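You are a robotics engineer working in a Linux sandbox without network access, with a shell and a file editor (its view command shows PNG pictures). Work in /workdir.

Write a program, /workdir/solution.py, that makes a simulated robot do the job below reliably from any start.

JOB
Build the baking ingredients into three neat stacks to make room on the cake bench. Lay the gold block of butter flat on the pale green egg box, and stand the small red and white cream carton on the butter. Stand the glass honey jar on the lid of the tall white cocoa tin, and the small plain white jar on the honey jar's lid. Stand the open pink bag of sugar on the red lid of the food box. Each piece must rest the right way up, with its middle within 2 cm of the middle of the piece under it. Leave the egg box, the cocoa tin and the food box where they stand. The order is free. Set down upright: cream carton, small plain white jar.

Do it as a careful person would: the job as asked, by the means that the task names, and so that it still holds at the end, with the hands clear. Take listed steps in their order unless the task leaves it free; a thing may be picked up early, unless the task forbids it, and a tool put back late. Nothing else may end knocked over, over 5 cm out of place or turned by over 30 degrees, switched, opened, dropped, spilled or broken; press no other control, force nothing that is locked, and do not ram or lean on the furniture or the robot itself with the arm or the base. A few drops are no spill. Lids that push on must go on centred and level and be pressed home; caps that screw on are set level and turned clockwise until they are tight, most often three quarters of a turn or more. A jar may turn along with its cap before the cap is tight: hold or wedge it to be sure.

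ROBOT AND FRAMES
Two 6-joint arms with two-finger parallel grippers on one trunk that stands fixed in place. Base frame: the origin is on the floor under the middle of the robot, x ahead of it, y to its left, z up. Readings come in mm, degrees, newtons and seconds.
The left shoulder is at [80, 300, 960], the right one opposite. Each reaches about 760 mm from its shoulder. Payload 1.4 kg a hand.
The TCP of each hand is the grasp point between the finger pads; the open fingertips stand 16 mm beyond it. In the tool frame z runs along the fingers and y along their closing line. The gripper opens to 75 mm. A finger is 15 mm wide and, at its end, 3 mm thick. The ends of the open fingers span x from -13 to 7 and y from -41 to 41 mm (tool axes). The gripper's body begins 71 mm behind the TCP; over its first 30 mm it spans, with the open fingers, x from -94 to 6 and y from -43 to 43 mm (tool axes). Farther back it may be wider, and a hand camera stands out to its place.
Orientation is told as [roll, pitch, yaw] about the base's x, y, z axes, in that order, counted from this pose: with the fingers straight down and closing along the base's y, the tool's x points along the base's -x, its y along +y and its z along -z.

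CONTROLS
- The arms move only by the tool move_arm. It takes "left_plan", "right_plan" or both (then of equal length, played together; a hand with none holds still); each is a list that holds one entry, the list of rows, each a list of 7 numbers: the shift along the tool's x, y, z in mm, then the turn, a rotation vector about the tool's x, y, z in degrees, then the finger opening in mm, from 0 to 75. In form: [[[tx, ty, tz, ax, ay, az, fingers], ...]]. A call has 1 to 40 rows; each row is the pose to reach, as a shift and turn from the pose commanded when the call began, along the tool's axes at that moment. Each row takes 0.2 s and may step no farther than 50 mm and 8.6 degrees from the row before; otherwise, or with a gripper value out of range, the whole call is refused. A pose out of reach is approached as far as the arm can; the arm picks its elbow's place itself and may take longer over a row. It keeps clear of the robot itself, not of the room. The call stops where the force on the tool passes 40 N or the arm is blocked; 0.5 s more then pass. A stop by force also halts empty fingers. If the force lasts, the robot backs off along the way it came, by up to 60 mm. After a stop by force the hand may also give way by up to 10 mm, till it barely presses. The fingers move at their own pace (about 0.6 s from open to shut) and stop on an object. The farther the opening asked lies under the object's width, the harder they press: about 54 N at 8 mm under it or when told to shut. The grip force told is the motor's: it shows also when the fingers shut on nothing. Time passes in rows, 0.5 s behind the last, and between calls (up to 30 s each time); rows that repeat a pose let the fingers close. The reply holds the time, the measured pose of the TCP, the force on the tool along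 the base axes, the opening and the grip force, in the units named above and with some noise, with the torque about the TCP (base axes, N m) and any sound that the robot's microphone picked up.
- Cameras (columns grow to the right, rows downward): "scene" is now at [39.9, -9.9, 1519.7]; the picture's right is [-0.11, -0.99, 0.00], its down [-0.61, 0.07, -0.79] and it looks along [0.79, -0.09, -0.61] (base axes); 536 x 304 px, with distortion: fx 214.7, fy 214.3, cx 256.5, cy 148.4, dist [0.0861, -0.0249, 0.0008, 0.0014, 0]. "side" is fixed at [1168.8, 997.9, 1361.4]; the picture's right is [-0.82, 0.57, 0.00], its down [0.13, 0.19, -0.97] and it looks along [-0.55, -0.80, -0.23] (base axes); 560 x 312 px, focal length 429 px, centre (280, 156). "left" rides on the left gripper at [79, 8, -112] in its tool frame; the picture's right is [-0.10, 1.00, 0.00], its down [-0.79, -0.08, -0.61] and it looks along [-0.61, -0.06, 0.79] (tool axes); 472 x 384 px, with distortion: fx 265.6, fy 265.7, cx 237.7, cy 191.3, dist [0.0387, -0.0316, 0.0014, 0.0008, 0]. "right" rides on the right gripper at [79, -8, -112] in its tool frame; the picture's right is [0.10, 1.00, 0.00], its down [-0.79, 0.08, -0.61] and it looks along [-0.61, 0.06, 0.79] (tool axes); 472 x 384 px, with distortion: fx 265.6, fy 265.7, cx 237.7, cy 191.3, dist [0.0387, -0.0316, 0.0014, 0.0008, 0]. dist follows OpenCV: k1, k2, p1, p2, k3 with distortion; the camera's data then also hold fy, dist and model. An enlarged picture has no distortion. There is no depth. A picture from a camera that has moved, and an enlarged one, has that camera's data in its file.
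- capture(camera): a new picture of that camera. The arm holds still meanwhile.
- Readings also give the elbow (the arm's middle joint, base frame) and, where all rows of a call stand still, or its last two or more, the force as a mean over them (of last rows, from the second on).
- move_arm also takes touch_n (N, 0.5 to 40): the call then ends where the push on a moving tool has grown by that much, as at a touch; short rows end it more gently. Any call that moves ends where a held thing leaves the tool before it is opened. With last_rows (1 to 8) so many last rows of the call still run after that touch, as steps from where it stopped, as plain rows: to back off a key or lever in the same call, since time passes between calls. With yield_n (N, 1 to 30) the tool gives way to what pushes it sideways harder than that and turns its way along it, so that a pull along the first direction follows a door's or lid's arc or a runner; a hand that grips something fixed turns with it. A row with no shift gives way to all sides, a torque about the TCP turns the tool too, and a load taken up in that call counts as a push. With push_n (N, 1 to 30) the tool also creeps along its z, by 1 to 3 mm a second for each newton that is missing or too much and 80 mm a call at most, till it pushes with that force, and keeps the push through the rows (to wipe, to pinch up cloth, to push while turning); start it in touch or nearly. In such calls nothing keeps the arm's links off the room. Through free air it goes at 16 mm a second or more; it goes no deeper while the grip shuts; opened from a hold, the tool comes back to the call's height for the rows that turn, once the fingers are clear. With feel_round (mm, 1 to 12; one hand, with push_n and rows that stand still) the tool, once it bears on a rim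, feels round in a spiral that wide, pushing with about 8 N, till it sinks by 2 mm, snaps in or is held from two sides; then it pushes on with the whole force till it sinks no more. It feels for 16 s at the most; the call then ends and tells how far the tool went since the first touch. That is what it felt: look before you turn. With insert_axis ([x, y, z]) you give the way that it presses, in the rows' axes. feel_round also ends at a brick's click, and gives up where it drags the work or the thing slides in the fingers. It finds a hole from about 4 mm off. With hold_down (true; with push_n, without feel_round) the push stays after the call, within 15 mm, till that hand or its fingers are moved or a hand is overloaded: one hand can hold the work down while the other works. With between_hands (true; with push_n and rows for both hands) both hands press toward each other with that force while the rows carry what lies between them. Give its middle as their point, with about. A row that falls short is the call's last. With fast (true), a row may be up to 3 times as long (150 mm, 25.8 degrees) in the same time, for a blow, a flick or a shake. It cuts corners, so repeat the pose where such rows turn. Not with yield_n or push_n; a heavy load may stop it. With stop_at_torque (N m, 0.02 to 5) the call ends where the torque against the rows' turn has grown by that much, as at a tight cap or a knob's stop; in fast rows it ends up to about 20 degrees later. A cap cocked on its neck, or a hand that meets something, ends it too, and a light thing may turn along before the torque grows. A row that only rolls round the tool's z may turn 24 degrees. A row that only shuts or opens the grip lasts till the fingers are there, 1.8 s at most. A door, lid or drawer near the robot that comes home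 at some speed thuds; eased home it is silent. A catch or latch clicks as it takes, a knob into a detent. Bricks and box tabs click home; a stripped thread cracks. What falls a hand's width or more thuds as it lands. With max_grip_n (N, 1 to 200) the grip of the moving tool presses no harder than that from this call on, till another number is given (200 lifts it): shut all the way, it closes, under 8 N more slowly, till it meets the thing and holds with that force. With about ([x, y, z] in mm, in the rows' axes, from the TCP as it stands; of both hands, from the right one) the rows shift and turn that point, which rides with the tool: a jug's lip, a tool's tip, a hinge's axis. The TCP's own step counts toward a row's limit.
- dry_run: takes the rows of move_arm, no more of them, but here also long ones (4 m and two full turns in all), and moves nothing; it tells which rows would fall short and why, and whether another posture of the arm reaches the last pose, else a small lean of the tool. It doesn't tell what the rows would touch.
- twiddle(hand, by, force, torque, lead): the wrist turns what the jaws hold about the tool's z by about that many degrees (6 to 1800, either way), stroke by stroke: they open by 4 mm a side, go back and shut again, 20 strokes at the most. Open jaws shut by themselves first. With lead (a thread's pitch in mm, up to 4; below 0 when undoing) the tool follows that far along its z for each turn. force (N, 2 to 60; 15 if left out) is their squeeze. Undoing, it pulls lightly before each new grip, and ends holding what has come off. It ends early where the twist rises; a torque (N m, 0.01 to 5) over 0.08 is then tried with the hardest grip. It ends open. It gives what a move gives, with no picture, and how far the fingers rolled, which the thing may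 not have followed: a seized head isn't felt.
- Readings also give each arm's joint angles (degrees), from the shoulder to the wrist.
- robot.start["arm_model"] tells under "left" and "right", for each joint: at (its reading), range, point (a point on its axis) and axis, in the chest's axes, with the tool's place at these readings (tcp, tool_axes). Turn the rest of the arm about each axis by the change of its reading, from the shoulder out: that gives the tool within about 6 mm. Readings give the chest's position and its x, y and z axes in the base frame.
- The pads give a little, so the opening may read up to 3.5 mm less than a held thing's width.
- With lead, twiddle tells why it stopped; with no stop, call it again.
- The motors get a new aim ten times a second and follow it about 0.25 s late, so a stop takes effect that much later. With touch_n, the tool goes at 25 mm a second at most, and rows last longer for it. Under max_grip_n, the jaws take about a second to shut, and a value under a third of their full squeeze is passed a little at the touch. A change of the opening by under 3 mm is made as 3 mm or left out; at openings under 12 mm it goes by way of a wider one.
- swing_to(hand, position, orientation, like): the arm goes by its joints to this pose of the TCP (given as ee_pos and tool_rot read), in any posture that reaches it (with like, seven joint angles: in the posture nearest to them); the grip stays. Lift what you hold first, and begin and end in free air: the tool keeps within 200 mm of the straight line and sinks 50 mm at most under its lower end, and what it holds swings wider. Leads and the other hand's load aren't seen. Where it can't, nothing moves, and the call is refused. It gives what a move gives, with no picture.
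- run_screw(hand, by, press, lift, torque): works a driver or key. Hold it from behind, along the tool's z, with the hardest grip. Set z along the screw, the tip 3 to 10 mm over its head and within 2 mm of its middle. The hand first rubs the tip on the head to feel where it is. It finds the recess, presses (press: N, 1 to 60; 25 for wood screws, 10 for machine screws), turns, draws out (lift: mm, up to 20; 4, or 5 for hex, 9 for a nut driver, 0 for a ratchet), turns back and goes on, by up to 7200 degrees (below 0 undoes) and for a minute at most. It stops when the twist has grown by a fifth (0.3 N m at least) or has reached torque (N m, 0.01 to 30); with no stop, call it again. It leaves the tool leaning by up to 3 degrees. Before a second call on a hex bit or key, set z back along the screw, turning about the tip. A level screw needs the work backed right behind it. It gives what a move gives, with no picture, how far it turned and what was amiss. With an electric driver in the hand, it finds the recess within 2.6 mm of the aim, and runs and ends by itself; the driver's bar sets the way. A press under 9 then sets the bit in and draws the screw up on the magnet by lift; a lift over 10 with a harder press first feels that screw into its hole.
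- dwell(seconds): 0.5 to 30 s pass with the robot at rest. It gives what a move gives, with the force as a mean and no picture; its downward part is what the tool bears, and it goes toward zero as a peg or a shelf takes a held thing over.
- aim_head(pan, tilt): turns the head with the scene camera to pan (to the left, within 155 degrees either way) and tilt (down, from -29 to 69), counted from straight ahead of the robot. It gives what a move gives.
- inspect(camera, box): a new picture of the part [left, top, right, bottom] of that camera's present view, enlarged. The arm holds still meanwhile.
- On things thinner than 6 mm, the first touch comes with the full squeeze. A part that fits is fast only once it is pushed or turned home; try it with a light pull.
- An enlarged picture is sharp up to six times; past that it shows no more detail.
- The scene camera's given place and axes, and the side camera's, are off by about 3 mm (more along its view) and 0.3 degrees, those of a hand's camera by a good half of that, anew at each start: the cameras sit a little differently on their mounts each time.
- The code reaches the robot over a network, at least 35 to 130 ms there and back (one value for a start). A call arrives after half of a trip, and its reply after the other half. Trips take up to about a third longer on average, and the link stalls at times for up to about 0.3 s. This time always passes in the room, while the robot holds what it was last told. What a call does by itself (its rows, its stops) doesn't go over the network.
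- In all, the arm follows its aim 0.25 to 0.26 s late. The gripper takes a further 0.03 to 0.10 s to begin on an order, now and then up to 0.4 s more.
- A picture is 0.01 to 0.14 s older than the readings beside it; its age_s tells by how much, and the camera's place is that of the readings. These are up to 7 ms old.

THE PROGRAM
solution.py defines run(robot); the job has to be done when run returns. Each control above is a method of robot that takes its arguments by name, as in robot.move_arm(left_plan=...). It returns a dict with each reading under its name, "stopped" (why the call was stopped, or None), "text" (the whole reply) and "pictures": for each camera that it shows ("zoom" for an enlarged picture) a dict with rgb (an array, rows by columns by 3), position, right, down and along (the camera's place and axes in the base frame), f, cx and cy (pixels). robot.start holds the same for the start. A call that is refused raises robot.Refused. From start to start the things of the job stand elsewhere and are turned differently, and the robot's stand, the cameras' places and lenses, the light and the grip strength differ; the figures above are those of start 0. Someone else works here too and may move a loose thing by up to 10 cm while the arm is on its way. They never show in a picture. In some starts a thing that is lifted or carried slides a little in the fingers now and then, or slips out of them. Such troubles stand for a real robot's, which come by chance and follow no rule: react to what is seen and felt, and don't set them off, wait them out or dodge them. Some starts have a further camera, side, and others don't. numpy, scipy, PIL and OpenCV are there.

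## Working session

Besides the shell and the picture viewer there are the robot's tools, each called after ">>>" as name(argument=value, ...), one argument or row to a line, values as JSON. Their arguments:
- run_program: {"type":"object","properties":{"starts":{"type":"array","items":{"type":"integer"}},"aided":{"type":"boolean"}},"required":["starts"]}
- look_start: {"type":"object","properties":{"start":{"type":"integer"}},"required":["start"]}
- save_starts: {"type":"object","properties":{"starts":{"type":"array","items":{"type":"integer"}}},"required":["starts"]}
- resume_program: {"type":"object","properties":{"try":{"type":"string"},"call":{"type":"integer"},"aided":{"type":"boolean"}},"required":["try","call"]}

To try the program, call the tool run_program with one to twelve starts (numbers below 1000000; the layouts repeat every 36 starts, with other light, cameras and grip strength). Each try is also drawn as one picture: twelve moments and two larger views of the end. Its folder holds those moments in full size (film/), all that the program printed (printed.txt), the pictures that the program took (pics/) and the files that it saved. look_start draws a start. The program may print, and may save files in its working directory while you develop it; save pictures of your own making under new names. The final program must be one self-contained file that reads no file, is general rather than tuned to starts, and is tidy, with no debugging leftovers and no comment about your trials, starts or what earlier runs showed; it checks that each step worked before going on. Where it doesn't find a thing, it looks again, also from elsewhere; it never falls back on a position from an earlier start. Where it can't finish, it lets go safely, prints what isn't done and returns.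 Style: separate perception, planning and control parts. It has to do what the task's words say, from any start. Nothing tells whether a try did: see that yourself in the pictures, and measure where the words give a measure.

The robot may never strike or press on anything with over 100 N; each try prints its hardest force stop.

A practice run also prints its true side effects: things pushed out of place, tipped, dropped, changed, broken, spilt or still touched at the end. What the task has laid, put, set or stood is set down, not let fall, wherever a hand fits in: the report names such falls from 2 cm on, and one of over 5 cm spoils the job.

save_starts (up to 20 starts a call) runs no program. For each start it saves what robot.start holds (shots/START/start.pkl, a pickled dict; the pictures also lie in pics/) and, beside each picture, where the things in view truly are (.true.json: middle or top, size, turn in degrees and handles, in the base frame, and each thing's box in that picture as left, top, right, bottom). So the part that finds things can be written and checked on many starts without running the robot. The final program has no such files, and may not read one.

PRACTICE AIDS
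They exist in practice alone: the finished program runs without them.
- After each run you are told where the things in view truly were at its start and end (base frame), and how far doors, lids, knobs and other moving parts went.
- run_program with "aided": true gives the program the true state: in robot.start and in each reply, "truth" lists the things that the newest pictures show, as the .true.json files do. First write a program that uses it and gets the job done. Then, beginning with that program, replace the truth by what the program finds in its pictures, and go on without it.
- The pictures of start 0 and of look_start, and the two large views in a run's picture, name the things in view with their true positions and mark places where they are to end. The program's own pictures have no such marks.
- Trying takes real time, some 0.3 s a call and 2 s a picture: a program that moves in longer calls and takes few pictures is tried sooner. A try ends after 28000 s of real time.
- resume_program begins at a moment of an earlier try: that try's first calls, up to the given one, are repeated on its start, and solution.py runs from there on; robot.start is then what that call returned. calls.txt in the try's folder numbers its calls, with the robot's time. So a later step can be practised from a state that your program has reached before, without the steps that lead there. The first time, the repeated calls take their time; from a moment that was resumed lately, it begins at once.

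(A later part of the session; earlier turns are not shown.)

>>> resume_program(
  try="011_start1",
  call=26,
)

```text
start 1: the program ran to its end; ended at 78 s after 36 calls; force stops 0; side effects: honey jar is still touched; picture: runs/018_start1/film.png
truly, at the start (base frame, mm): butter pack middle [494.0, 47.0, 930.0], turned 0.0 degrees; egg box middle [538.0, 161.0, 945.0], turned -176.0 degrees; light cream carton middle [452.0, 273.0, 976.0], turned -109.0 degrees; honey jar middle [424.0, -159.0, 958.0], turned -133.0 degrees; lid middle [573.0, -355.0, 1030.0], turned 156.0 degrees; small jar middle [480.0, -280.0, 943.0], turned -90.0 degrees; lid middle [424.0, -159.0, 1002.0], turned -133.0 degrees; bag of sugar middle [442.0, -57.0, 979.0], turned 0.0 degrees; lid middle [610.0, -40.0, 969.0], turned -90.0 degrees; jar lid middle [480.0, -280.0, 973.0], turned -90.0 degrees; lid middle [452.0, 273.0, 1041.0], turned -109.0 degrees; cocoa tin middle [573.0, -355.0, 973.0], turned 156.0 degrees; top tool unit drawer middle [612.0, -285.0, 780.0], slid to 0.0 (shut 0.0, open 475.0); second tool unit drawer middle [612.0, -285.0, 636.0], slid to 0.0 (shut 0.0, open 475.0); left tin cupboard door middle [414.0, 464.0, 511.0], turned to 0.0 degrees (shut 0.0, open 108.0); food box middle [610.0, -40.0, 940.0], turned -90.0 degrees
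truly, at the end (base frame, mm): butter pack middle [494.0, 47.0, 930.0], turned 0.0 degrees; egg box middle [538.0, 161.0, 945.0], turned -176.0 degrees; light cream carton middle [452.0, 273.0, 976.0], turned -109.0 degrees; honey jar middle [630.0, -277.0, 1152.0], turned -136.0 degrees; lid middle [573.0, -355.0, 1030.0], turned 156.0 degrees; small jar middle [480.0, -280.0, 943.0], turned -90.0 degrees; lid middle [629.0, -280.0, 1196.0], turned -136.0 degrees; bag of sugar middle [442.0, -57.0, 979.0], turned 0.0 degrees; lid middle [610.0, -40.0, 969.0], turned -90.0 degrees; cocoa tin middle [573.0, -355.0, 973.0], turned 156.0 degrees; jar lid middle [480.0, -280.0, 973.0], turned -90.0 degrees; food box middle [610.0, -40.0, 940.0], turned -90.0 degrees; airbrush stand middle [785.0, -495.0, 982.0], turned -90.0 degrees; top tool unit drawer middle [612.0, -285.0, 780.0], slid to 0.0 (shut 0.0, open 475.0); air hose middle [770.0, -554.0, 914.0]; lid middle [452.0, 273.0, 1041.0], turned -109.0 degrees
truly, parts that move: top tool unit drawer slides from 0 (shut) to 475 (open) mm: 0 at the start, 0 to 0 on the way, 0 at the end; second tool unit drawer slides from 0 (shut) to 475 (open) mm: 0 at the start, 0 to 0 on the way, 0 at the end; left tin cupboard door turns from 0 (shut) to 108 (open) degrees: 0 at the start, 0 to 0 on the way, 0 at the end
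 1147.4] gap [ 7.3  4.3 50. ] 9.5 dq [ 0.3 -2.  -2.1 -5.6 -0.7  0.4] f [-4.1, -0.1, -9.2]  
        => 51 10.1
  64.5 up at [ 579.8 -272.5 1173.1] gap [ 6.4  3.9 38.3] 7.5 dq [ 0.2 -1.1 -1.9 -4.6 -0.7  0.4] f [-8.1, 0.7, -11.8]  
        => 39 14.3
  65.5 out at [ 616.9 -273.3 1172.3] gap [ 4.3  4.7 39.1] 7.5 dq [ 0.3 -1.2 -2.1 -4.3 -0.6  0.5] f [-6.9, -0.6, -9.9]  
        => 40 12.1
  66.5 down at [ 618.4 -273.4 1134.1] gap [ 2.8  4.8 57.3] 10.1 dq [ 0.3 -3.4 -0.9 -5.9 -0.6  0.5] f [16.2, -2.4, 4.3]  
        => 58 16.9
  67.3 in at [ 614.  -272.9 1138.5] gap [ 3.2  4.3 52.9] 9.7 dq [ 0.2 -3.4 -0.2 -6.3 -0.6  0.5] f [8.9, -1.2, -0.2]  
        => 53 9.0
  68.0 still at [ 614.9 -272.8 1143.6] gap [ 6.3  4.2 47.8] 8.9 dq [ 0.2 -2.  -1.6 -5.5 -0.7  0.5] f [-4.3, 0.4, -8.3]  
        => 48 9.4
  69.0 up at [ 615.9 -272.3 1166.2] gap [ 5.3  3.7 39.2] 7.6 dq [ 0.2 -1.5 -1.4 -4.8 -0.6  0.5] f [-9.6, 0.1, -13.4]  
        => 40 16.5
  69.8 out at [ 625.6 -272.7 1165.3] gap [30.6  4.1 40.1] 7.5 dq [ 0.4  3.8 -8.3 -3.1 -0.5  0.5] f [-7.4, -0.4, -7.6]  ['right hand out of reach, approached as far as the arm can']
        => 51 10.6
  70.8 down at [ 627.4 -273.  1124.5] gap [28.8  4.4 60.9] 10.5 dq [  0.4  11.6 -28.    5.8  -0.5   0.5] f [15.4, -2.2, 3.5]  
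        => 68 15.9
  71.6 in at [ 623.  -273.1 1132.5] gap [29.2  4.5 52.9] 9.5 dq [  0.4  13.3 -30.    7.2  -0.5   0.5] f [14.3, -1.6, 3.4]  
        => 61 14.8
  72.5 still at [ 623.8 -272.4 1137.6] gap [32.4  3.8 47.8] 8.7 dq [  0.4  13.5 -29.1   6.8  -0.5   0.5] f [-11.6, 0.5, -13.4]  
        => 58 17.7
  73.5 up at [ 625.5 -272.9 1159. ] gap [30.7  4.3 40.4] 7.6 dq [  0.4   7.8 -16.6   1.   -0.5   0.5] f [-11.2, 0.0, -13.0]  
        => 51 17.2
  74.4 out at [ 632.5 -272.6 1157.5] gap [58.7  4.  41.9] 7.8 dq [ 0.5  4.2 -5.3 -6.8 -0.4  0.5] f [-6.6, -0.9, -7.2]  ['right hand out of reach, approached as far as the arm can']
        => 72 9.8
  75.4 down at [ 633.  -272.9 1118.2] gap [58.2  4.3 61.2] 10.3 dq [  0.5  13.9 -28.7   4.3  -0.4   0.6] f [15.7, -1.4, 3.4]  
        => 85 16.1
  76.2 in at [ 628.6 -272.6 1123.4] gap [58.6  4.  56. ] 9.8 dq [  0.5  15.3 -30.5   5.2  -0.4   0.6] f [8.8, -1.5, 0.0]  
        => 81 8.9
  77.0 still at [ 629.6 -272.7 1133.2] gap [61.6  4.1 46.2] 8.5 dq [  0.5  15.4 -28.7   4.6  -0.5   0.5] f [-6.3, 0.8, -8.4]  
        => 77 10.5
  77.9 up at [ 631.5 -272.6 1152.4] gap [59.7  4.  41. ] 7.6 dq [  0.5  10.  -17.   -0.7  -0.5   0.5] f [-7.2, -0.3, -10.3]  
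        => 73 12.6
```

```bash
cd /workdir; cut -c1-170 runs/018_start1/printed.txt | paste - - | cut -c1-200
```

```text
  46.3 up at [ 439.6 -271.  1201.5] gap [ 6.6  2.4 33.9] 7.3 dq [-0.  -0.7 -2.2 -4.3 -1.2 -0.1] f [-4.7, 2.2, -12.7]  	  47.3 out at [ 473.6 -271.9 1196.8] gap [ 7.6  3.3 38.6] 8.3 dq [ 0.2 -1.1 -2.1 
        => 39 11.8	  48.3 down at [ 477.2 -272.6 1172.4] gap [ 4.  4. 43.] 9.4 dq [ 0.3 -2.6 -0.8 -5.9 -0.8  0.1] f [4.9, -0.7, -1.3]  
        => 43 5.1	  49.1 in at [ 472.6 -272.6 1175.2] gap [ 4.6  4.  40.2] 9.0 dq [ 0.3 -2.4 -0.7 -5.8 -0.9  0.1] f [6.3, -1.7, 2.0]  
        => 41 6.8	  49.9 still at [ 473.5 -272.1 1175.5] gap [ 7.7  3.5 39.9] 8.8 dq [ 0.3 -1.6 -1.5 -5.6 -0.8  0.1] f [0.3, 0.3, -5.7]  
        => 41 5.7	  50.9 up at [ 474.7 -271.9 1194.4] gap [ 6.5  3.3 35. ] 7.4 dq [ 0.2 -1.  -2.  -4.4 -0.8  0.1] f [-4.9, 0.0, -9.5]  
        => 36 10.7	  51.8 out at [ 510.3 -272.3 1190.5] gap [ 5.9  3.7 38.9] 7.9 dq [ 0.3 -1.2 -2.1 -4.6 -0.6  0.3] f [-5.3, 0.1, -10.9]  
        => 40 12.1	  52.8 down at [ 512.1 -271.8 1161.6] gap [ 4.1  3.2 47.8] 9.7 dq [ 0.2 -2.8 -1.  -6.  -0.7  0.3] f [6.9, -2.1, 0.1]  
        => 48 7.2	  53.6 in at [ 506.8 -271.6 1167.1] gap [ 5.4  3.  42.3] 9.0 dq [ 0.1 -2.4 -0.8 -5.9 -0.8  0.3] f [4.9, -1.9, -0.2]  
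        => 43 5.3	  54.4 still at [ 507.  -271.7 1166.9] gap [ 9.2  3.1 42.5] 9.0 dq [ 0.2 -1.5 -1.7 -5.9 -0.7  0.3] f [-2.1, -1.1, -6.7]  
        => 44 7.1	  55.4 up at [ 509.8 -271.7 1187.2] gap [ 6.4  3.1 36.2] 7.4 dq [ 0.2 -1.1 -1.8 -4.6 -0.7  0.3] f [-0.3, 0.0, -6.3]  
        => 37 6.3	  56.4 out at [ 545.3 -272.7 1184.8] gap [ 5.9  4.1 38.6] 7.7 dq [ 0.3 -1.3 -1.8 -4.7 -0.6  0.4] f [-9.4, -0.1, -15.5]  
        => 39 18.1	  57.4 down at [ 546.9 -272.2 1152.9] gap [ 4.3  3.6 50.5] 9.9 dq [ 0.2 -3.  -0.9 -6.1 -0.7  0.4] f [10.6, -1.8, 2.9]  
        => 51 11.1	  58.2 in at [ 542.7 -271.8 1157.8] gap [ 4.5  3.2 45.6] 9.3 dq [ 0.2 -2.8 -0.4 -6.2 -0.7  0.4] f [9.5, -2.7, 2.4]  
        => 46 10.2	  59.0 still at [ 543.1 -271.8 1157.4] gap [ 8.1  3.2 46. ] 9.3 dq [ 0.2 -1.9 -1.6 -5.9 -0.6  0.4] f [-5.6, -0.5, -10.1]  
        => 47 11.6	  59.9 up at [ 544.7 -271.9 1180.9] gap [ 6.5  3.3 36.5] 7.3 dq [ 0.2 -1.1 -1.8 -4.5 -0.6  0.4] f [-6.3, 0.8, -10.4]  
        => 37 12.2	  60.9 out at [ 580.4 -273.5 1177.1] gap [ 5.8  4.9 40.3] 7.7 dq [ 0.4 -1.1 -2.4 -4.4 -0.6  0.5] f [-12.5, 0.9, -15.8]  
        => 41 20.2	  61.9 down at [ 582.8 -273.  1144.2] gap [ 3.4  4.4 53.2] 10.0 dq [ 0.3 -3.3 -0.6 -6.2 -0.6  0.4] f [14.1, -2.1, 3.0]  
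        => 53 14.6	  62.7 in at [ 578.6 -272.9 1147.7] gap [ 3.6  4.3 49.7] 9.4 dq [ 0.3 -2.9 -0.8 -5.8 -0.7  0.4] f [6.7, -0.9, 0.2]  
        => 50 6.8	  63.5 still at [ 578.9 -272.9 1147.4] gap [ 7.3  4.3 50. ] 9.5 dq [ 0.3 -2.  -2.1 -5.6 -0.7  0.4] f [-4.1, -0.1, -9.2]  
        => 51 10.1	  64.5 up at [ 579.8 -272.5 1173.1] gap [ 6.4  3.9 38.3] 7.5 dq [ 0.2 -1.1 -1.9 -4.6 -0.7  0.4] f [-8.1, 0.7, -11.8]  
        => 39 14.3	  65.5 out at [ 616.9 -273.3 1172.3] gap [ 4.3  4.7 39.1] 7.5 dq [ 0.3 -1.2 -2.1 -4.3 -0.6  0.5] f [-6.9, -0.6, -9.9]  
        => 40 12.1	  66.5 down at [ 618.4 -273.4 1134.1] gap [ 2.8  4.8 57.3] 10.1 dq [ 0.3 -3.4 -0.9 -5.9 -0.6  0.5] f [16.2, -2.4, 4.3]  
        => 58 16.9	  67.3 in at [ 614.  -272.9 1138.5] gap [ 3.2  4.3 52.9] 9.7 dq [ 0.2 -3.4 -0.2 -6.3 -0.6  0.5] f [8.9, -1.2, -0.2]  
        => 53 9.0	  68.0 still at [ 614.9 -272.8 1143.6] gap [ 6.3  4.2 47.8] 8.9 dq [ 0.2 -2.  -1.6 -5.5 -0.7  0.5] f [-4.3, 0.4, -8.3]  
        => 48 9.4	  69.0 up at [ 615.9 -272.3 1166.2] gap [ 5.3  3.7 39.2] 7.6 dq [ 0.2 -1.5 -1.4 -4.8 -0.6  0.5] f [-9.6, 0.1, -13.4]  
        => 40 16.5	  69.8 out at [ 625.6 -272.7 1165.3] gap [30.6  4.1 40.1] 7.5 dq [ 0.4  3.8 -8.3 -3.1 -0.5  0.5] f [-7.4, -0.4, -7.6]  ['right hand out of reach, approached as far as the
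        => 51 10.6	  70.8 down at [ 627.4 -273.  1124.5] gap [28.8  4.4 60.9] 10.5 dq [  0.4  11.6 -28.    5.8  -0.5   0.5] f [15.4, -2.2, 3.5]  
        => 68 15.9	  71.6 in at [ 623.  -273.1 1132.5] gap [29.2  4.5 52.9] 9.5 dq [  0.4  13.3 -30.    7.2  -0.5   0.5] f [14.3, -1.6, 3.4]  
        => 61 14.8	  72.5 still at [ 623.8 -272.4 1137.6] gap [32.4  3.8 47.8] 8.7 dq [  0.4  13.5 -29.1   6.8  -0.5   0.5] f [-11.6, 0.5, -13.4]  
        => 58 17.7	  73.5 up at [ 625.5 -272.9 1159. ] gap [30.7  4.3 40.4] 7.6 dq [  0.4   7.8 -16.6   1.   -0.5   0.5] f [-11.2, 0.0, -13.0]  
        => 51 17.2	  74.4 out at [ 632.5 -272.6 1157.5] gap [58.7  4.  41.9] 7.8 dq [ 0.5  4.2 -5.3 -6.8 -0.4  0.5] f [-6.6, -0.9, -7.2]  ['right hand out of reach, approached as far as the
        => 72 9.8	  75.4 down at [ 633.  -272.9 1118.2] gap [58.2  4.3 61.2] 10.3 dq [  0.5  13.9 -28.7   4.3  -0.4   0.6] f [15.7, -1.4, 3.4]  
        => 85 16.1	  76.2 in at [ 628.6 -272.6 1123.4] gap [58.6  4.  56. ] 9.8 dq [  0.5  15.3 -30.5   5.2  -0.4   0.6] f [8.8, -1.5, 0.0]  
        => 81 8.9	  77.0 still at [ 629.6 -272.7 1133.2] gap [61.6  4.1 46.2] 8.5 dq [  0.5  15.4 -28.7   4.6  -0.5   0.5] f [-6.3, 0.8, -8.4]  
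        => 77 10.5	  77.9 up at [ 631.5 -272.6 1152.4] gap [59.7  4.  41. ] 7.6 dq [  0.5  10.  -17.   -0.7  -0.5   0.5] f [-7.2, -0.3, -10.3]  
        => 73 12.6	
```

```bash
cd /workdir; ls; ls src dev; wc -l src/*.py; cat src/00* src/10_geometry.py src/20_things.py 2>/dev/null
```

```text
dev
pics
runs
shots
solution.py
src
start0
tmp
dev:
__pycache__
build.py
calib1.py
calib2.py
calib3.py
core.py
design.py
exp.py
fast.py
kin.py
mkmodels.py
mkviews.py
mock.py
mont.py
spy.py
tarm.py
tarm2.py
tarm3.py
tbag.py
tbias.py
tcal.py
tcol.py
tcol2.py
tcrop.py
tdbg.py
tedge.py
tfind.py
tplan.py
tplan2.py
tplay.py
tplay2.py
tplay3.py
tpnp.py
tre.py
tscene.py
tshape.py
tshape2.py
tsm.py
util.py
xlib.py

src:
10_geometry.py
20_things.py
30_pictures.py
40_colour.py
42_outline.py
44_find.py
50_calib.py
55_eyes.py
60_planning.py
70_control.py
80_job.py
  185 src/10_geometry.py
  174 src/20_things.py
   98 src/30_pictures.py
   57 src/40_colour.py
  135 src/42_outline.py
   82 src/44_find.py
  114 src/50_calib.py
  124 src/55_eyes.py
  268 src/60_planning.py
  115 src/70_control.py
  104 src/80_job.py
 1456 total
"""Build the baking ingredients into three stacks.

Parts: geometry, the things, perception, planning, control, the job.
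Lengths are in mm and angles in degrees. A stance is the pose of a hand as
(x, y, z, heading, lean, roll): lean 0 points the fingers down, lean 90 points them level
along the heading.
"""
import itertools
from dataclasses import dataclass, field, replace

import cv2
import numpy as np
from scipy.optimize import least_squares
from scipy.spatial.transform import Rotation

SIDES = {"left": 1, "right": -1}


class Trouble(Exception):
    """A step did not work."""


# ======================================================================================
# Geometry
# ======================================================================================

X, Y, Z = np.eye(3)
FINGERS_DOWN = np.diag([-1.0, 1.0, -1.0])


def turn(axis, degrees):
    """Rotation matrices about one unit axis."""
    angle = np.radians(degrees)[..., None, None]
    cross = np.cross(np.eye(3), axis)
    return np.eye(3) + np.sin(angle) * cross + (1 - np.cos(angle)) * (cross @ cross)


def frame(position, rotation=np.eye(3)):
    position = np.asarray(position, float)
    result = np.zeros(np.broadcast_shapes(position.shape[:-1], rotation.shape[:-2]) + (4, 4))
    result[..., :3, :3], result[..., :3, 3], result[..., 3, 3] = rotation, position, 1
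    return result


def nudge(six):
    """The frame of a shift followed by a rotation vector."""
    return frame(six[:3], Rotation.from_rotvec(six[3:], degrees=True).as_matrix())


def six_of(frames):
    turns = Rotation.from_matrix(frames[..., :3, :3]).as_rotvec(degrees=True)
    return np.concatenate([frames[..., :3, 3], turns], axis=-1)


def carry(frames, points):
    """Points given in each of the frames, in the frames' parent."""
    return points @ np.swapaxes(frames[..., :3, :3], -1, -2) + frames[..., None, :3, 3]


def stance_frames(stances):
    stances = np.asarray(stances, float)
    heading, lean, roll = np.moveaxis(stances[..., 3:], -1, 0)
    return frame(stances[..., :3], turn(Z, heading) @ turn(Y, -lean) @ FINGERS_DOWN @ turn(Z, roll))


def direction(degrees):
    return np.stack([np.cos(np.radians(degrees)), np.sin(np.radians(degrees))], axis=-1)


def bearing(vectors):
    return np.degrees(np.arctan2(vectors[..., 1], vectors[..., 0]))


def wrap(degrees, period=360):
    return (degrees + period / 2) % period - period / 2


def length(vectors):
    return np.linalg.norm(vectors, axis=-1)


def unit(vectors):
    return vectors / np.maximum(length(vectors), 1e-9)[..., None]


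class Kinematics:
    """One arm as its motors see it: a turning pillar, three hinges in a plane, and a wrist."""

    def __init__(self, model, chest):
        used = [i for i, (low, high) in enumerate(model["range"]) if high > low]
        self.used = used
        self.at = np.array(model["at"])[used]
        self.limits = np.array(model["range"])[used]
        self.points = carry(chest, np.array(model["point"])[used])
        self.axes = unit(np.array(model["axis"])[used] @ chest[:3, :3].T)
        tool_axes = Rotation.from_matrix(np.array(model["tool_axes"]).T).as_matrix()
        self.tool = chest @ frame(model["tcp"], tool_axes)

        pillar, shoulder, elbow, wrist, swing, roll = self.points
        crossing = swing + self.axes[4] * ((roll - swing) @ self.axes[4])
        self.pillar = pillar[:2]
        self.shoulder = np.array([shoulder[2], length(shoulder[:2] - self.pillar)])
        self.crossing = carry(np.linalg.inv(self.tool), crossing[None])
        self.links = length(np.diff([shoulder, elbow, wrist, crossing], axis=0))
        self.signs = np.sign([self.axes[0, 2], 1, 1, 1, -self.axes[4] @ self.tool[:3, 0],
                              -self.axes[5] @ self.tool[:3, 2]])
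        self.zero = self.at - self.signs * self._angles(self.tool)[0]

    def _chain(self, joints):
        """How each link has moved from the model's posture."""
        moves = []
        for i, (point, axis) in enumerate(zip(self.points, self.axes)):
            rotation = turn(axis, joints[..., i] - self.at[i])
            moves.append(frame(point - rotation @ point, rotation))
        return list(itertools.accumulate(moves, np.matmul))

    def forward(self, joints):
        return self._chain(joints)[-1] @ self.tool

    def skeleton(self, joints):
        """Where the joints are."""
        return np.concatenate([carry(link, point[None]) for link, point in zip(self._chain(joints), self.points)], -2)

    def rises(self, joints):
        """By how many mm each joint raises the tool for a degree."""
        return (self.forward(joints[..., None, :] + np.eye(6) / 2) - self.forward(joints[..., None, :] - np.eye(6) / 2))[..., 2, 3]

    def inverse(self, frames):
        """Joint angles, and by how many mm the arm could stretch further."""
        angles, slack = self._angles(frames)
        return self.zero + self.signs * angles, slack

    def _angles(self, frames):
        upper, fore, link = self.links
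        crossing = carry(frames, self.crossing)[..., 0, :]
        out = crossing[..., :2] - self.pillar
        yaw = bearing(out)
        hand = turn(Z, -yaw) @ frames[..., :3, :3] @ FINGERS_DOWN
        pitch = bearing(hand[..., [2, 0], 2])
        swing = -np.degrees(np.arcsin(np.clip(hand[..., 1, 2], -1, 1)))
        roll = bearing(hand[..., 1, [1, 0]])
        span = np.stack([crossing[..., 2], length(out)], -1) + link * direction(pitch) - self.shoulder
        reach = length(span)

        def corner(a, b, opposite):
            return np.degrees(np.arccos(np.clip((a * a + b * b - opposite ** 2) / (2 * a * b), -1, 1)))

        lift = bearing(span) - corner(upper, reach, fore)
        bend = 180 - corner(upper, fore, reach)
        return np.stack([yaw, lift, bend, pitch - lift - bend, swing, roll], -1), upper + fore - reach


class ArmModel:
    """The kinematics with what the motors miss: joint errors, a shift, droop, the camera's seat."""

    SPREAD = np.array([0.6, 0.5, 0.6, 2.8, 1.5, 2.0,  # joint offsets
                       0.5, 0.5, 0.5, 0.5, 0.5, 0.5,  # their growth over 100 degrees
                       12.0, 6.0, 4.0,                # shift of the whole arm
                       1.2, 1.2, 2.2, 0.17, 0.17, 0.17,  # seat of the hand camera
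                       0.12])                         # droop of the wrist
    DROOP = 0.5
    PLAY = np.array([0.17, 0.03, 0.02, 0.03, 0.08, 0.06])

    def __init__(self, kinematics, errors=np.zeros(22)):
        self.kinematics = kinematics
        self.offsets, self.growth, self.shift = errors[:6], errors[6:12] / 100, errors[12:15]
        self.camera_seat, self.droop = nudge(errors[15:21]), self.DROOP + errors[21]

    def _offsets(self, joints, frames):
        lever = np.sum(frames[..., :2, 2] * unit(frames[..., :2, 3] - self.kinematics.pillar), axis=-1)
        return self.offsets + self.growth * (joints - self.kinematics.at) + self.droop * lever[..., None] * np.eye(6)[3]

    def correction(self, joints, play):
        """The frame that takes read poses to true ones in this posture."""
        read = self.kinematics.forward(joints)
        true = frame(self.shift) @ self.kinematics.forward(joints + play + self._offsets(joints, read))
        return true @ np.linalg.inv(read)

    def solve(self, frames):
        """The readings of the joints that truly put the tool there, and the room that is left."""
        joints, slack = self.kinematics.inverse(frame(-self.shift) @ frames)
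        joints = joints - self._offsets(joints, frames)
        low, high = self.kinematics.limits.T
        to_limit = np.minimum(joints - low, high - joints).min(axis=-1)
        return joints, np.minimum(slack, 3 * to_limit)


# ======================================================================================
# The things
# ======================================================================================

COUNTER_Z, COUNTER_THICKNESS = 910.0, 30.0
WELL_CENTRED = 13.0


@dataclass(frozen=True, eq=False)
class Kind:
    """A thing as level outlines from foot to top, and the ways in which it may be held."""

    name: str
    rings: tuple          # (height, half length, half width, corner radius, colour up to the next ring)
    symmetry: float       # the turn after which it looks the same; 0 if round
    label: tuple = ()     # half length and half width of a label on top
    weight: float = 0.0   # newtons, roughly
    squeeze: float = 0.0
    grip_heights: tuple = ()
    grip_backs: tuple = (0,)

    @property
    def outlines(self):
        return np.array([ring[:4] for ring in self.rings], float)

    @property
    def height(self):
        return self.rings[-1][0]

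    @property
    def footprint(self):
        return self.outlines[np.argmax(self.outlines[:, 2]), 1:]

    def width_at(self, height):
        return 2 * np.interp(height, self.outlines[:, 0], self.outlines[:, 2])


def round_rings(*rings):
    return tuple((height, radius, radius, radius, colour) for height, radius, colour in rings)


BUTTER = Kind("butter", ((0, 49.5, 30, 2, "gold"), (39.5, 49.5, 30, 2, "gold")), 180,
              weight=2.4, squeeze=30, grip_heights=(22, 26), grip_backs=(0, 10, 20))
EGG_BOX = Kind("egg box", ((0, 62, 38, 18, None), (34, 72, 47, 10, None), (34.1, 78, 53, 1, "green"),
                           (36, 78, 53, 1, "green"), (36.1, 76, 52, 12, "green"), (64, 71.5, 47.5, 14, "green"),
                           (70, 64.5, 40.5, 10, "green")), 180, label=(58, 35))
CARTON = Kind("cream carton", ((0, 27.5, 27.5, 2, "print"), (123.5, 27.5, 27.5, 2, "red"),
                               (123.6, 12.5, 12.5, 12.5, "gold"), (136, 12.5, 12.5, 12.5, "gold")), 90,
              weight=3.5, squeeze=40, grip_heights=(75, 90, 100))
COCOA_TIN = Kind("cocoa tin", round_rings((0, 38.5, "white"), (111.5, 38.5, "gold"), (111.6, 41.5, "gold"),
                                          (128.5, 41.5, "gold")), 0)
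HONEY_JAR = Kind("honey jar", round_rings((0, 32, "amber"), (5, 34, "glass"), (53, 34, "amber"), (67, 34, "amber"),
                                          (84, 27, "gold"), (84.1, 29.5, "gold"), (98, 29.5, "gold")), 0,
                 weight=4.5, squeeze=50, grip_heights=(50, 58))
SMALL_JAR = Kind("small jar", round_rings((0, 25.5, "white"), (57, 25.5, "white"), (57.1, 29, "white"),
                                          (70, 29, "plain")), 0,
                 weight=1.0, squeeze=35, grip_heights=(35, 45, 61))
FOOD_BOX = Kind("food box", ((0, 74, 38, 15, None), (50, 78, 42, 18, "red"), (50.1, 84, 48.5, 28, "red"),
                             (64, 84, 48.5, 28, "red"), (68, 80, 44.5, 24, "red")), 180)
SUGAR = Kind("bag of sugar", ((0, 43.5, 30, 12, "pink"), (15, 45, 32, 12, "pink"), (90, 45, 32, 12, "pink"),
                              (136, 43.5, 29, 14, "white")), 180,
             weight=6.0, squeeze=50, grip_heights=(75, 85, 95), grip_backs=(0, 10, 18))

KINDS = (FOOD_BOX, EGG_BOX, CARTON, SUGAR, BUTTER, COCOA_TIN, HONEY_JAR, SMALL_JAR)
RESTS_ON = {SUGAR: FOOD_BOX, BUTTER: EGG_BOX, CARTON: BUTTER, HONEY_JAR: COCOA_TIN, SMALL_JAR: HONEY_JAR}


def outline_distance(points, half_length, half_width, corner):
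    """Signed distance from a rectangle with rounded corners."""
    u = np.abs(points[..., 0]) - half_length + corner
    v = np.abs(points[..., 1]) - half_width + corner
    return np.hypot(np.maximum(u, 0), np.maximum(v, 0)) + np.minimum(np.maximum(u, v), 0) - corner


def outline_points(half_length, half_width, corner, per_side=5, per_corner=9):
    """Points round a rectangle with rounded corners, anticlockwise."""
    signs = np.array([[1, 1], [-1, 1], [-1, -1], [1, -1]])
    centres = signs * [half_length - corner + 0.01, half_width - corner + 0.01]
    arcs = [centre + corner * direction(90 * i + np.linspace(0, 90, per_corner)) for i, centre in enumerate(centres)]
    sides = [np.linspace(arcs[i][-1], arcs[(i + 1) % 4][0], per_side + 1)[1:-1] for i in range(4)]
    return np.concatenate([part for pair in zip(arcs, sides) for part in pair])


@dataclass(frozen=True, eq=False)
class Thing:
    """A thing and the frame of the middle of its foot."""

    kind: Kind
    pose: np.ndarray

    @staticmethod
    def standing(kind, xy, yaw, foot=COUNTER_Z):
        return Thing(kind, frame([xy[0], xy[1], foot], turn(Z, yaw)))

    @property
    def xy(self):
        return self.pose[:2, 3]

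    @property
    def yaw(self):
        return float(bearing(self.pose[:2, 0]))

    @property
    def foot(self):
        return self.pose[2, 3]

    @property
    def top(self):
        return self.foot + self.kind.height

    @property
    def middle(self):
        return self.pose[:3, 3] + self.pose[:3, 2] * self.kind.height / 2

    def local(self, points):
        return (points - self.pose[:3, 3]) @ self.pose[:3, :3]

    def contains(self, points, depth):
        points = self.local(points)
        height, outlines = points[..., 2], self.kind.outlines
        sizes = (np.interp(height, outlines[:, 0], outlines[:, i]) for i in (1, 2, 3))
        return (outline_distance(points, *sizes) < -depth) & (height > depth) & (height < self.kind.height - depth)

    def distance(self, points):
        """Distance from the upright prism round the thing."""
        points = self.local(points)
        beside = outline_distance(points, *self.kind.footprint)
        beyond = np.abs(points[..., 2] - self.kind.height / 2) - self.kind.height / 2
        return np.hypot(np.maximum(beside, 0), np.maximum(beyond, 0)) + np.minimum(np.maximum(beside, beyond), 0)


@dataclass
class Bench:
    """What is known of the counter: its front edge as x = edge[0] + edge[1] * y, and the things on it."""

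    edge: np.ndarray
    things: dict = field(default_factory=dict)

    def depth(self, points):
        """How far behind the front edge."""
        return points[..., 0] - self.edge[0] - self.edge[1] * points[..., 1]

    def distance(self, points):
        """Distance from the counter or the nearest thing."""
        counter = np.hypot(np.minimum(self.depth(points), 0), np.maximum(points[..., 2] - COUNTER_Z, 0))
        return np.min([counter] + [thing.distance(points) for thing in self.things.values()], axis=0)

    def others(self, *kinds):
        return [thing for kind, thing in self.things.items() if kind not in kinds]

    def with_thing(self, thing):
        return Bench(self.edge, {**self.things, thing.kind: thing})

    def without(self, *kinds):
        return Bench(self.edge, {thing.kind: thing for thing in self.others(*kinds)})

    def off_centre(self, kind):
        """How far a piece is from the middle of what it belongs on; infinite if it is not on it."""
        piece, support = self.things.get(kind), self.things.get(RESTS_ON[kind])
        if piece is None or support is None or abs(piece.foot - support.top) > 8:
            return np.inf
        return length(piece.xy - support.xy)

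    def is_stacked(self, kind):
        """Whether a thing is a stack's base, or stands well on the finished part of its stack."""
        if kind not in RESTS_ON:
            return kind in self.things
        return self.off_centre(kind) < WELL_CENTRED and self.is_stacked(RESTS_ON[kind])

    def is_covered(self, kind):
        thing = self.things[kind]
        return any(thing.distance(other.pose[:3, 3]) < 8 and other.foot > thing.foot + 20 for other in self.others(kind))
```

```bash
cd /workdir; cat src/60_planning.py
```

```text
# ======================================================================================
# Planning: the room that an arm takes
# ======================================================================================

WIDE_OPEN, STANDOFF, LIFT = 75.0, 80.0, 30.0

# Spheres as (x, y, z, radius) in the left tool's frame; a finger's y counts from its pad.
FINGER = np.array([(x, y, z, radius) for xs, y, z, radius in (
    ((-11, 5), 1.5, 14, 2.5), ((-14, 5), 3.5, 0, 4), ((-25, -10, 2), 6, -20, 6.5),
    ((-55, -25, 0), 12, -45, 12), ((-78, -50, -25, -2), 24, -65, 13)) for x in xs])
PALM = np.array([(x, y, -75, 17) for x in (-78, -45, -10) for y in (-30, 0, 30)]
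                + [(-44, 0, -110, 30), (-44, 0, -150, 30), (15, 0, -120, 8), (35, 0, -120, 8), (55, 4, -120, 8),
                   (85, 8, -120, 18)])
ARM_SHARES = np.array([np.interp(np.arange(6), [at - 1, at, at + 1], [0, 1, 0])
                       for at in np.r_[1:3:1 / 6, 3, 3.5]])
ARM_RADIUS = 45.0


def arm_spheres(model, frames, joints, opening=WIDE_OPEN):
    """Centres and radii of spheres that cover an arm and its hand."""
    finger = FINGER + [0, opening / 2, 0, 0]
    hand = np.concatenate([finger, finger * [1, -1, 1, 1], PALM * [1, np.sign(model.kinematics.pillar[1]), 1, 1]])
    arm = ARM_SHARES @ model.kinematics.skeleton(joints) + model.shift
    return np.concatenate([carry(frames, hand[:, :3]), arm], -2), np.r_[hand[:, 3], [ARM_RADIUS] * len(ARM_SHARES)]


def hull_points(thing):
    outline = outline_points(*thing.kind.footprint, 3, 3)
    return carry(thing.pose, np.array([(x, y, z) for x, y in outline for z in (0, thing.kind.height / 2)]))


def margins(model, stances, bench, load=None):
    """For each stance the gap to the bench and its things, the reach to spare, and the joints.

    A load is a thing placed in the tool's frame.
    """
    frames = stance_frames(stances)
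    joints, room = model.solve(frames)
    gaps, fine = np.zeros(room.shape), room > 0
    centres, radii = arm_spheres(model, frames[fine], joints[fine])
    if load is not None:
        centres = np.concatenate([centres, carry(frames[fine], hull_points(load))], -2)
        radii = np.pad(radii, (0, centres.shape[-2] - len(radii)))
    gaps[fine] = (bench.distance(centres) - radii).min(axis=-1)
    return gaps, room, joints


def shifted(stances, back=0.0, up=0.0):
    """Stances drawn back along the fingers and raised."""
    return stances + np.pad(up * Z - back * stance_frames(stances)[..., :3, 2], [(0, 0)] * (np.ndim(stances) - 1) + [(0, 3)])


def on_side(side, stances):
    """Stances of the left hand, mirrored for the right one."""
    return np.array(stances, float) * np.array([1, SIDES[side]])[[0, 1, 0, 1, 0, 1]]


def stance_distance(a, b):
    return np.maximum(length(b[..., :3] - a[..., :3]), 5.5 * length(b[..., 3:] - a[..., 3:]))


PARKED = (130, 520, 1030, 60, 10, 0)
SIGHTING_STANCES = ((270, 280, 1070, 25, 50, 90), (260, 180, 1250, -30, 65, 90), (490, 200, 1170, -40, 70, 90),
                    (380, 250, 1130, -10, 30, 0), (520, 170, 1145, -45, 52, -90), (480, 280, 1200, 15, 45, -70),
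                    (440, 380, 1210, 0, 75, -95))


# ======================================================================================
# Planning: grips and their order
# ======================================================================================

LEANS = np.r_[0:40:10, 40:101:5]
HEADINGS = np.arange(-102.0, 103, 6)
LEAST_GAP, LEAST_ROOM = 3.0, 8.0


@dataclass(frozen=True, eq=False)
class Move:
    """One piece taken from where it stands to a goal, by one hand."""

    side: str
    piece: Thing
    goal: Thing
    grip: np.ndarray  # height over the piece's foot, distance back from its middle, lean
    pick: np.ndarray
    place: np.ndarray
    cost: float


def grip_stances(foot, grips, headings):
    """Stances for each grip and heading at a piece with its foot at this point."""
    height, back, lean, heading = np.broadcast_arrays(*grips.T[..., None], headings)
    xy = foot[:2] - back[..., None] * direction(heading)
    return np.stack([xy[..., 0], xy[..., 1], foot[2] + height, heading, lean, 0 * lean], -1)


def grips_for(kind):
    """The grips at which the palm and the camera stay clear of the piece."""
    grips = np.array(list(itertools.product(kind.grip_heights, kind.grip_backs, LEANS)), float)
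    piece = Thing(kind, np.eye(4))
    palms = carry(stance_frames(grip_stances(np.zeros(3), grips, 0)[:, 0]), PALM[:, :3])
    return grips[(piece.distance(palms) - PALM[:, 3]).min(axis=-1) > 5]


def grip_costs(model, stances, bench):
    """How hard it is to come to each stance along the fingers and to lift from it; infinite if it can't be done."""
    gap, room, joints = margins(model, stances, bench)
    for back, up in ((0, LIFT), (STANDOFF, 0), (STANDOFF * 0.6, 0), (STANDOFF * 0.3, 0)):
        fine = (gap > LEAST_GAP) & (room > LEAST_ROOM)
        more_gap, more_room, _ = margins(model, shifted(stances[fine], back, up), bench)
        gap[fine], room[fine] = np.minimum(gap[fine], more_gap), np.minimum(room[fine], more_room)
    costs = (np.maximum(15 - gap, 0) / 4) ** 2 + (np.maximum(40 - room, 0) / 14) ** 2
    costs += ((joints[..., 4] - 90) / 35) ** 2 + (joints[..., 5] / 60) ** 2
    return np.where((gap > LEAST_GAP) & (room > LEAST_ROOM), costs, np.inf)


def best_stances(model, foot, grips, headings, bench):
    """For each grip its best stance at a foot point, and the cost of that."""
    stances = grip_stances(foot, grips, headings)
    costs = grip_costs(model, stances, bench)
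    best = np.arange(len(grips)), np.argmin(costs, axis=1)
    return stances[best], costs[best]


def top_middle(thing):
    return np.r_[thing.xy, thing.top]


class Planner:
    """Chooses the hand, the grip and the order, and sets pieces aside where that is needed."""

    TIGHT = 14.0  # the cost above which a detour is weighed up

    def __init__(self, models):
        self.models = models

    def picks(self, bench, kind):
        """The ways to take a piece: for each hand its grips, their stances and their costs."""
        piece, grips = bench.things[kind], grips_for(kind)
        headings = wrap(piece.yaw + np.arange(0, 360, kind.symmetry)) if kind.symmetry else HEADINGS
        result = {}
        for side, model in self.models.items():
            stances, costs = best_stances(model, piece.pose[:3, 3], grips, headings, bench.without(kind))
            costs += (grips[:, 1] / 14) ** 2 + ((grips[:, 0] - kind.grip_heights[0]) / 15) ** 2
            fine = np.isfinite(costs)
            if fine.any():
                result[side] = grips[fine], stances[fine], costs[fine]
        return result

    def move(self, bench, kind, foot, picks=None):
        """The best way to bring a piece's foot to a point, or None."""
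        moves = []
        for side, (grips, stances, costs) in (self.picks(bench, kind) if picks is None else picks).items():
            places, more = best_stances(self.models[side], foot, grips, HEADINGS, bench.without(kind))
            i = np.argmin(costs + more)
            goal = Thing.standing(kind, foot, places[i, 3], foot[2])
            moves.append(Move(side, bench.things[kind], goal, grips[i], stances[i], places[i], costs[i] + more[i]))
        return min((move for move in moves if np.isfinite(move.cost)), key=lambda move: move.cost, default=None)

    def stacking(self, bench, kind):
        return self.move(bench, kind, top_middle(bench.things[RESTS_ON[kind]]))

    @staticmethod
    def due(bench):
        """The pieces that are free to be put on a support that is ready for them."""
        return [kind for kind, support in RESTS_ON.items()
                if kind in bench.things and not bench.is_stacked(kind) and not bench.is_covered(kind)
                and bench.is_stacked(support)]

    def sequence(self, bench):
        """The cheapest of the longest rows of stacking moves."""
        rows = {frozenset(): (0.0, [], bench)}
        for _ in RESTS_ON:
            longer = {}
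            for done, (cost, moves, state) in rows.items():
                for move in filter(None, (self.stacking(state, kind) for kind in self.due(state))):
                    key = done | {move.piece.kind}
                    if cost + move.cost < longer.get(key, [np.inf])[0]:
                        longer[key] = cost + move.cost, moves + [move], state.with_thing(move.goal)
            if not longer:
                break
            rows = longer
        return min(rows.values(), key=lambda row: row[0])[1]

    def detour(self, bench, wanted):
        """The cheapest move that sets a piece aside so that a wanted one can be stacked, and the cost of both."""
        options = []
        for kind in RESTS_ON:
            if kind not in bench.things or bench.is_stacked(kind) or bench.is_covered(kind):
                continue
            picks, rest = self.picks(bench, kind), bench.without(kind)
            helped = [other for other in wanted if other is kind or self.stacking(rest, other)]
            if not picks or not helped:
                continue
            for move in filter(None, (self.move(bench, kind, spot, picks) for spot in free_spots(bench, kind))):
                for after in filter(None, (self.stacking(bench.with_thing(move.goal), other) for other in helped)):
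                    options.append((move.cost + after.cost + length(move.goal.xy - move.piece.xy) / 150, move))
        return min(options, key=lambda option: option[0], default=(np.inf, None))

    def next_move(self, bench):
        moves = self.sequence(bench)
        if not moves:
            return self.detour(bench, self.due(bench))[1]
        if moves[0].cost > self.TIGHT:
            cost, detour = self.detour(bench, [moves[0].piece.kind])
            if cost < moves[0].cost - 4:
                return detour
        return moves[0]


def free_spots(bench, kind):
    """Points on the counter's bare front strip, among the things, with room for a piece."""
    ys = [thing.xy[1] for thing in bench.things.values()]
    radius = length(kind.footprint[:2])
    spots = grid(kind.footprint[0] + np.array([18, 65]), np.arange(min(ys) - 120, max(ys) + 100, 40), COUNTER_Z).reshape(-1, 3)
    spots[:, 0] += bench.edge[0] + bench.edge[1] * spots[:, 1]
    room = np.min([thing.distance(spots + 10 * Z) for thing in bench.others(kind)], axis=0)
    return spots[(room > radius + 15) & (length(spots[:, :2] - bench.things[kind].xy) > 20)]


# ======================================================================================
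# Planning: routes
# ======================================================================================

def leg_costs(model, starts, ends, bench, load, terminals):
    """The cost of straight legs, infinite where they come too near to something. A load is kept low, over the counter."""
    lengths = stance_distance(starts, ends)
    shares = np.linspace(0, 1, int(lengths.max() / 20) + 3)[:, None]
    stances = starts[..., None, :] * (1 - shares) + ends[..., None, :] * shares
    gaps, room, _ = margins(model, stances, bench, load)
    fine = True
    for found, at_terminals in zip((gaps, room), margins(model, terminals, bench, load)):
        eased = at_terminals - 2 + 0.1 * stance_distance(stances[..., None, :], terminals)
        fine &= (found > np.minimum(12, eased.min(axis=-1))).all(axis=-1)
    weights = 1 + (np.maximum(45 - gaps, 0) / 10) ** 2
    if load is not None:
        feet = carry(stance_frames(stances), load.pose[None, :3, 3])[..., 0, :]
        weights += np.maximum(40 - bench.depth(feet), 0) / 10 + (feet[..., 2] - COUNTER_Z) / 200
    return np.where(fine, lengths * weights.mean(axis=-1), np.inf)


def via_stances(start, goal, level, count=300):
    """Stances to pass through: straight above both ends, and scattered above and before the line between them."""
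    random = np.random.default_rng(0)
    above = [shifted(end, up=height) for end in (start, goal) for height in (20, 45, 70, 100, 135, 170)]
    scattered = start + (goal - start) * np.clip(random.uniform(-0.4, 1.4, (count, 1)), 0, 1)
    offsets = random.uniform([-200, -100, 0, -20, -15, 0], [40, 100, 260, 20, 30, 0], (count, 6))
    offsets[:, 4] *= not level
    return np.concatenate([above, scattered + offsets * random.random((count, 1))])


def route(model, start, goal, bench, load=None):
    """Stances that lead to the goal clear of everything; a load stays level."""
    terminals = np.array([start, goal], float)
    vias = via_stances(*terminals, level=load is not None)
    gaps, room, _ = margins(model, vias, bench, load)
    vias = np.concatenate([terminals[:1], vias[(gaps > 12) & (room > 8)][:45]])
    first, last = (leg_costs(model, *legs, bench, load, terminals) for legs in ((start, vias), (vias, goal)))
    i, j = np.nonzero(np.isfinite(first[:, None] + last))
    costs = first[i] + last[j] + 25 * (np.sign(i) + np.sign(j))
    if len(costs):
        costs += leg_costs(model, vias[i], vias[j], bench, load, terminals)
    if not np.isfinite(costs).any():
        raise Trouble("there is no clear way")
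    best = np.argmin(costs)
    return [vias[k] for k in (i[best], j[best]) if k] + [terminals[1]]
```

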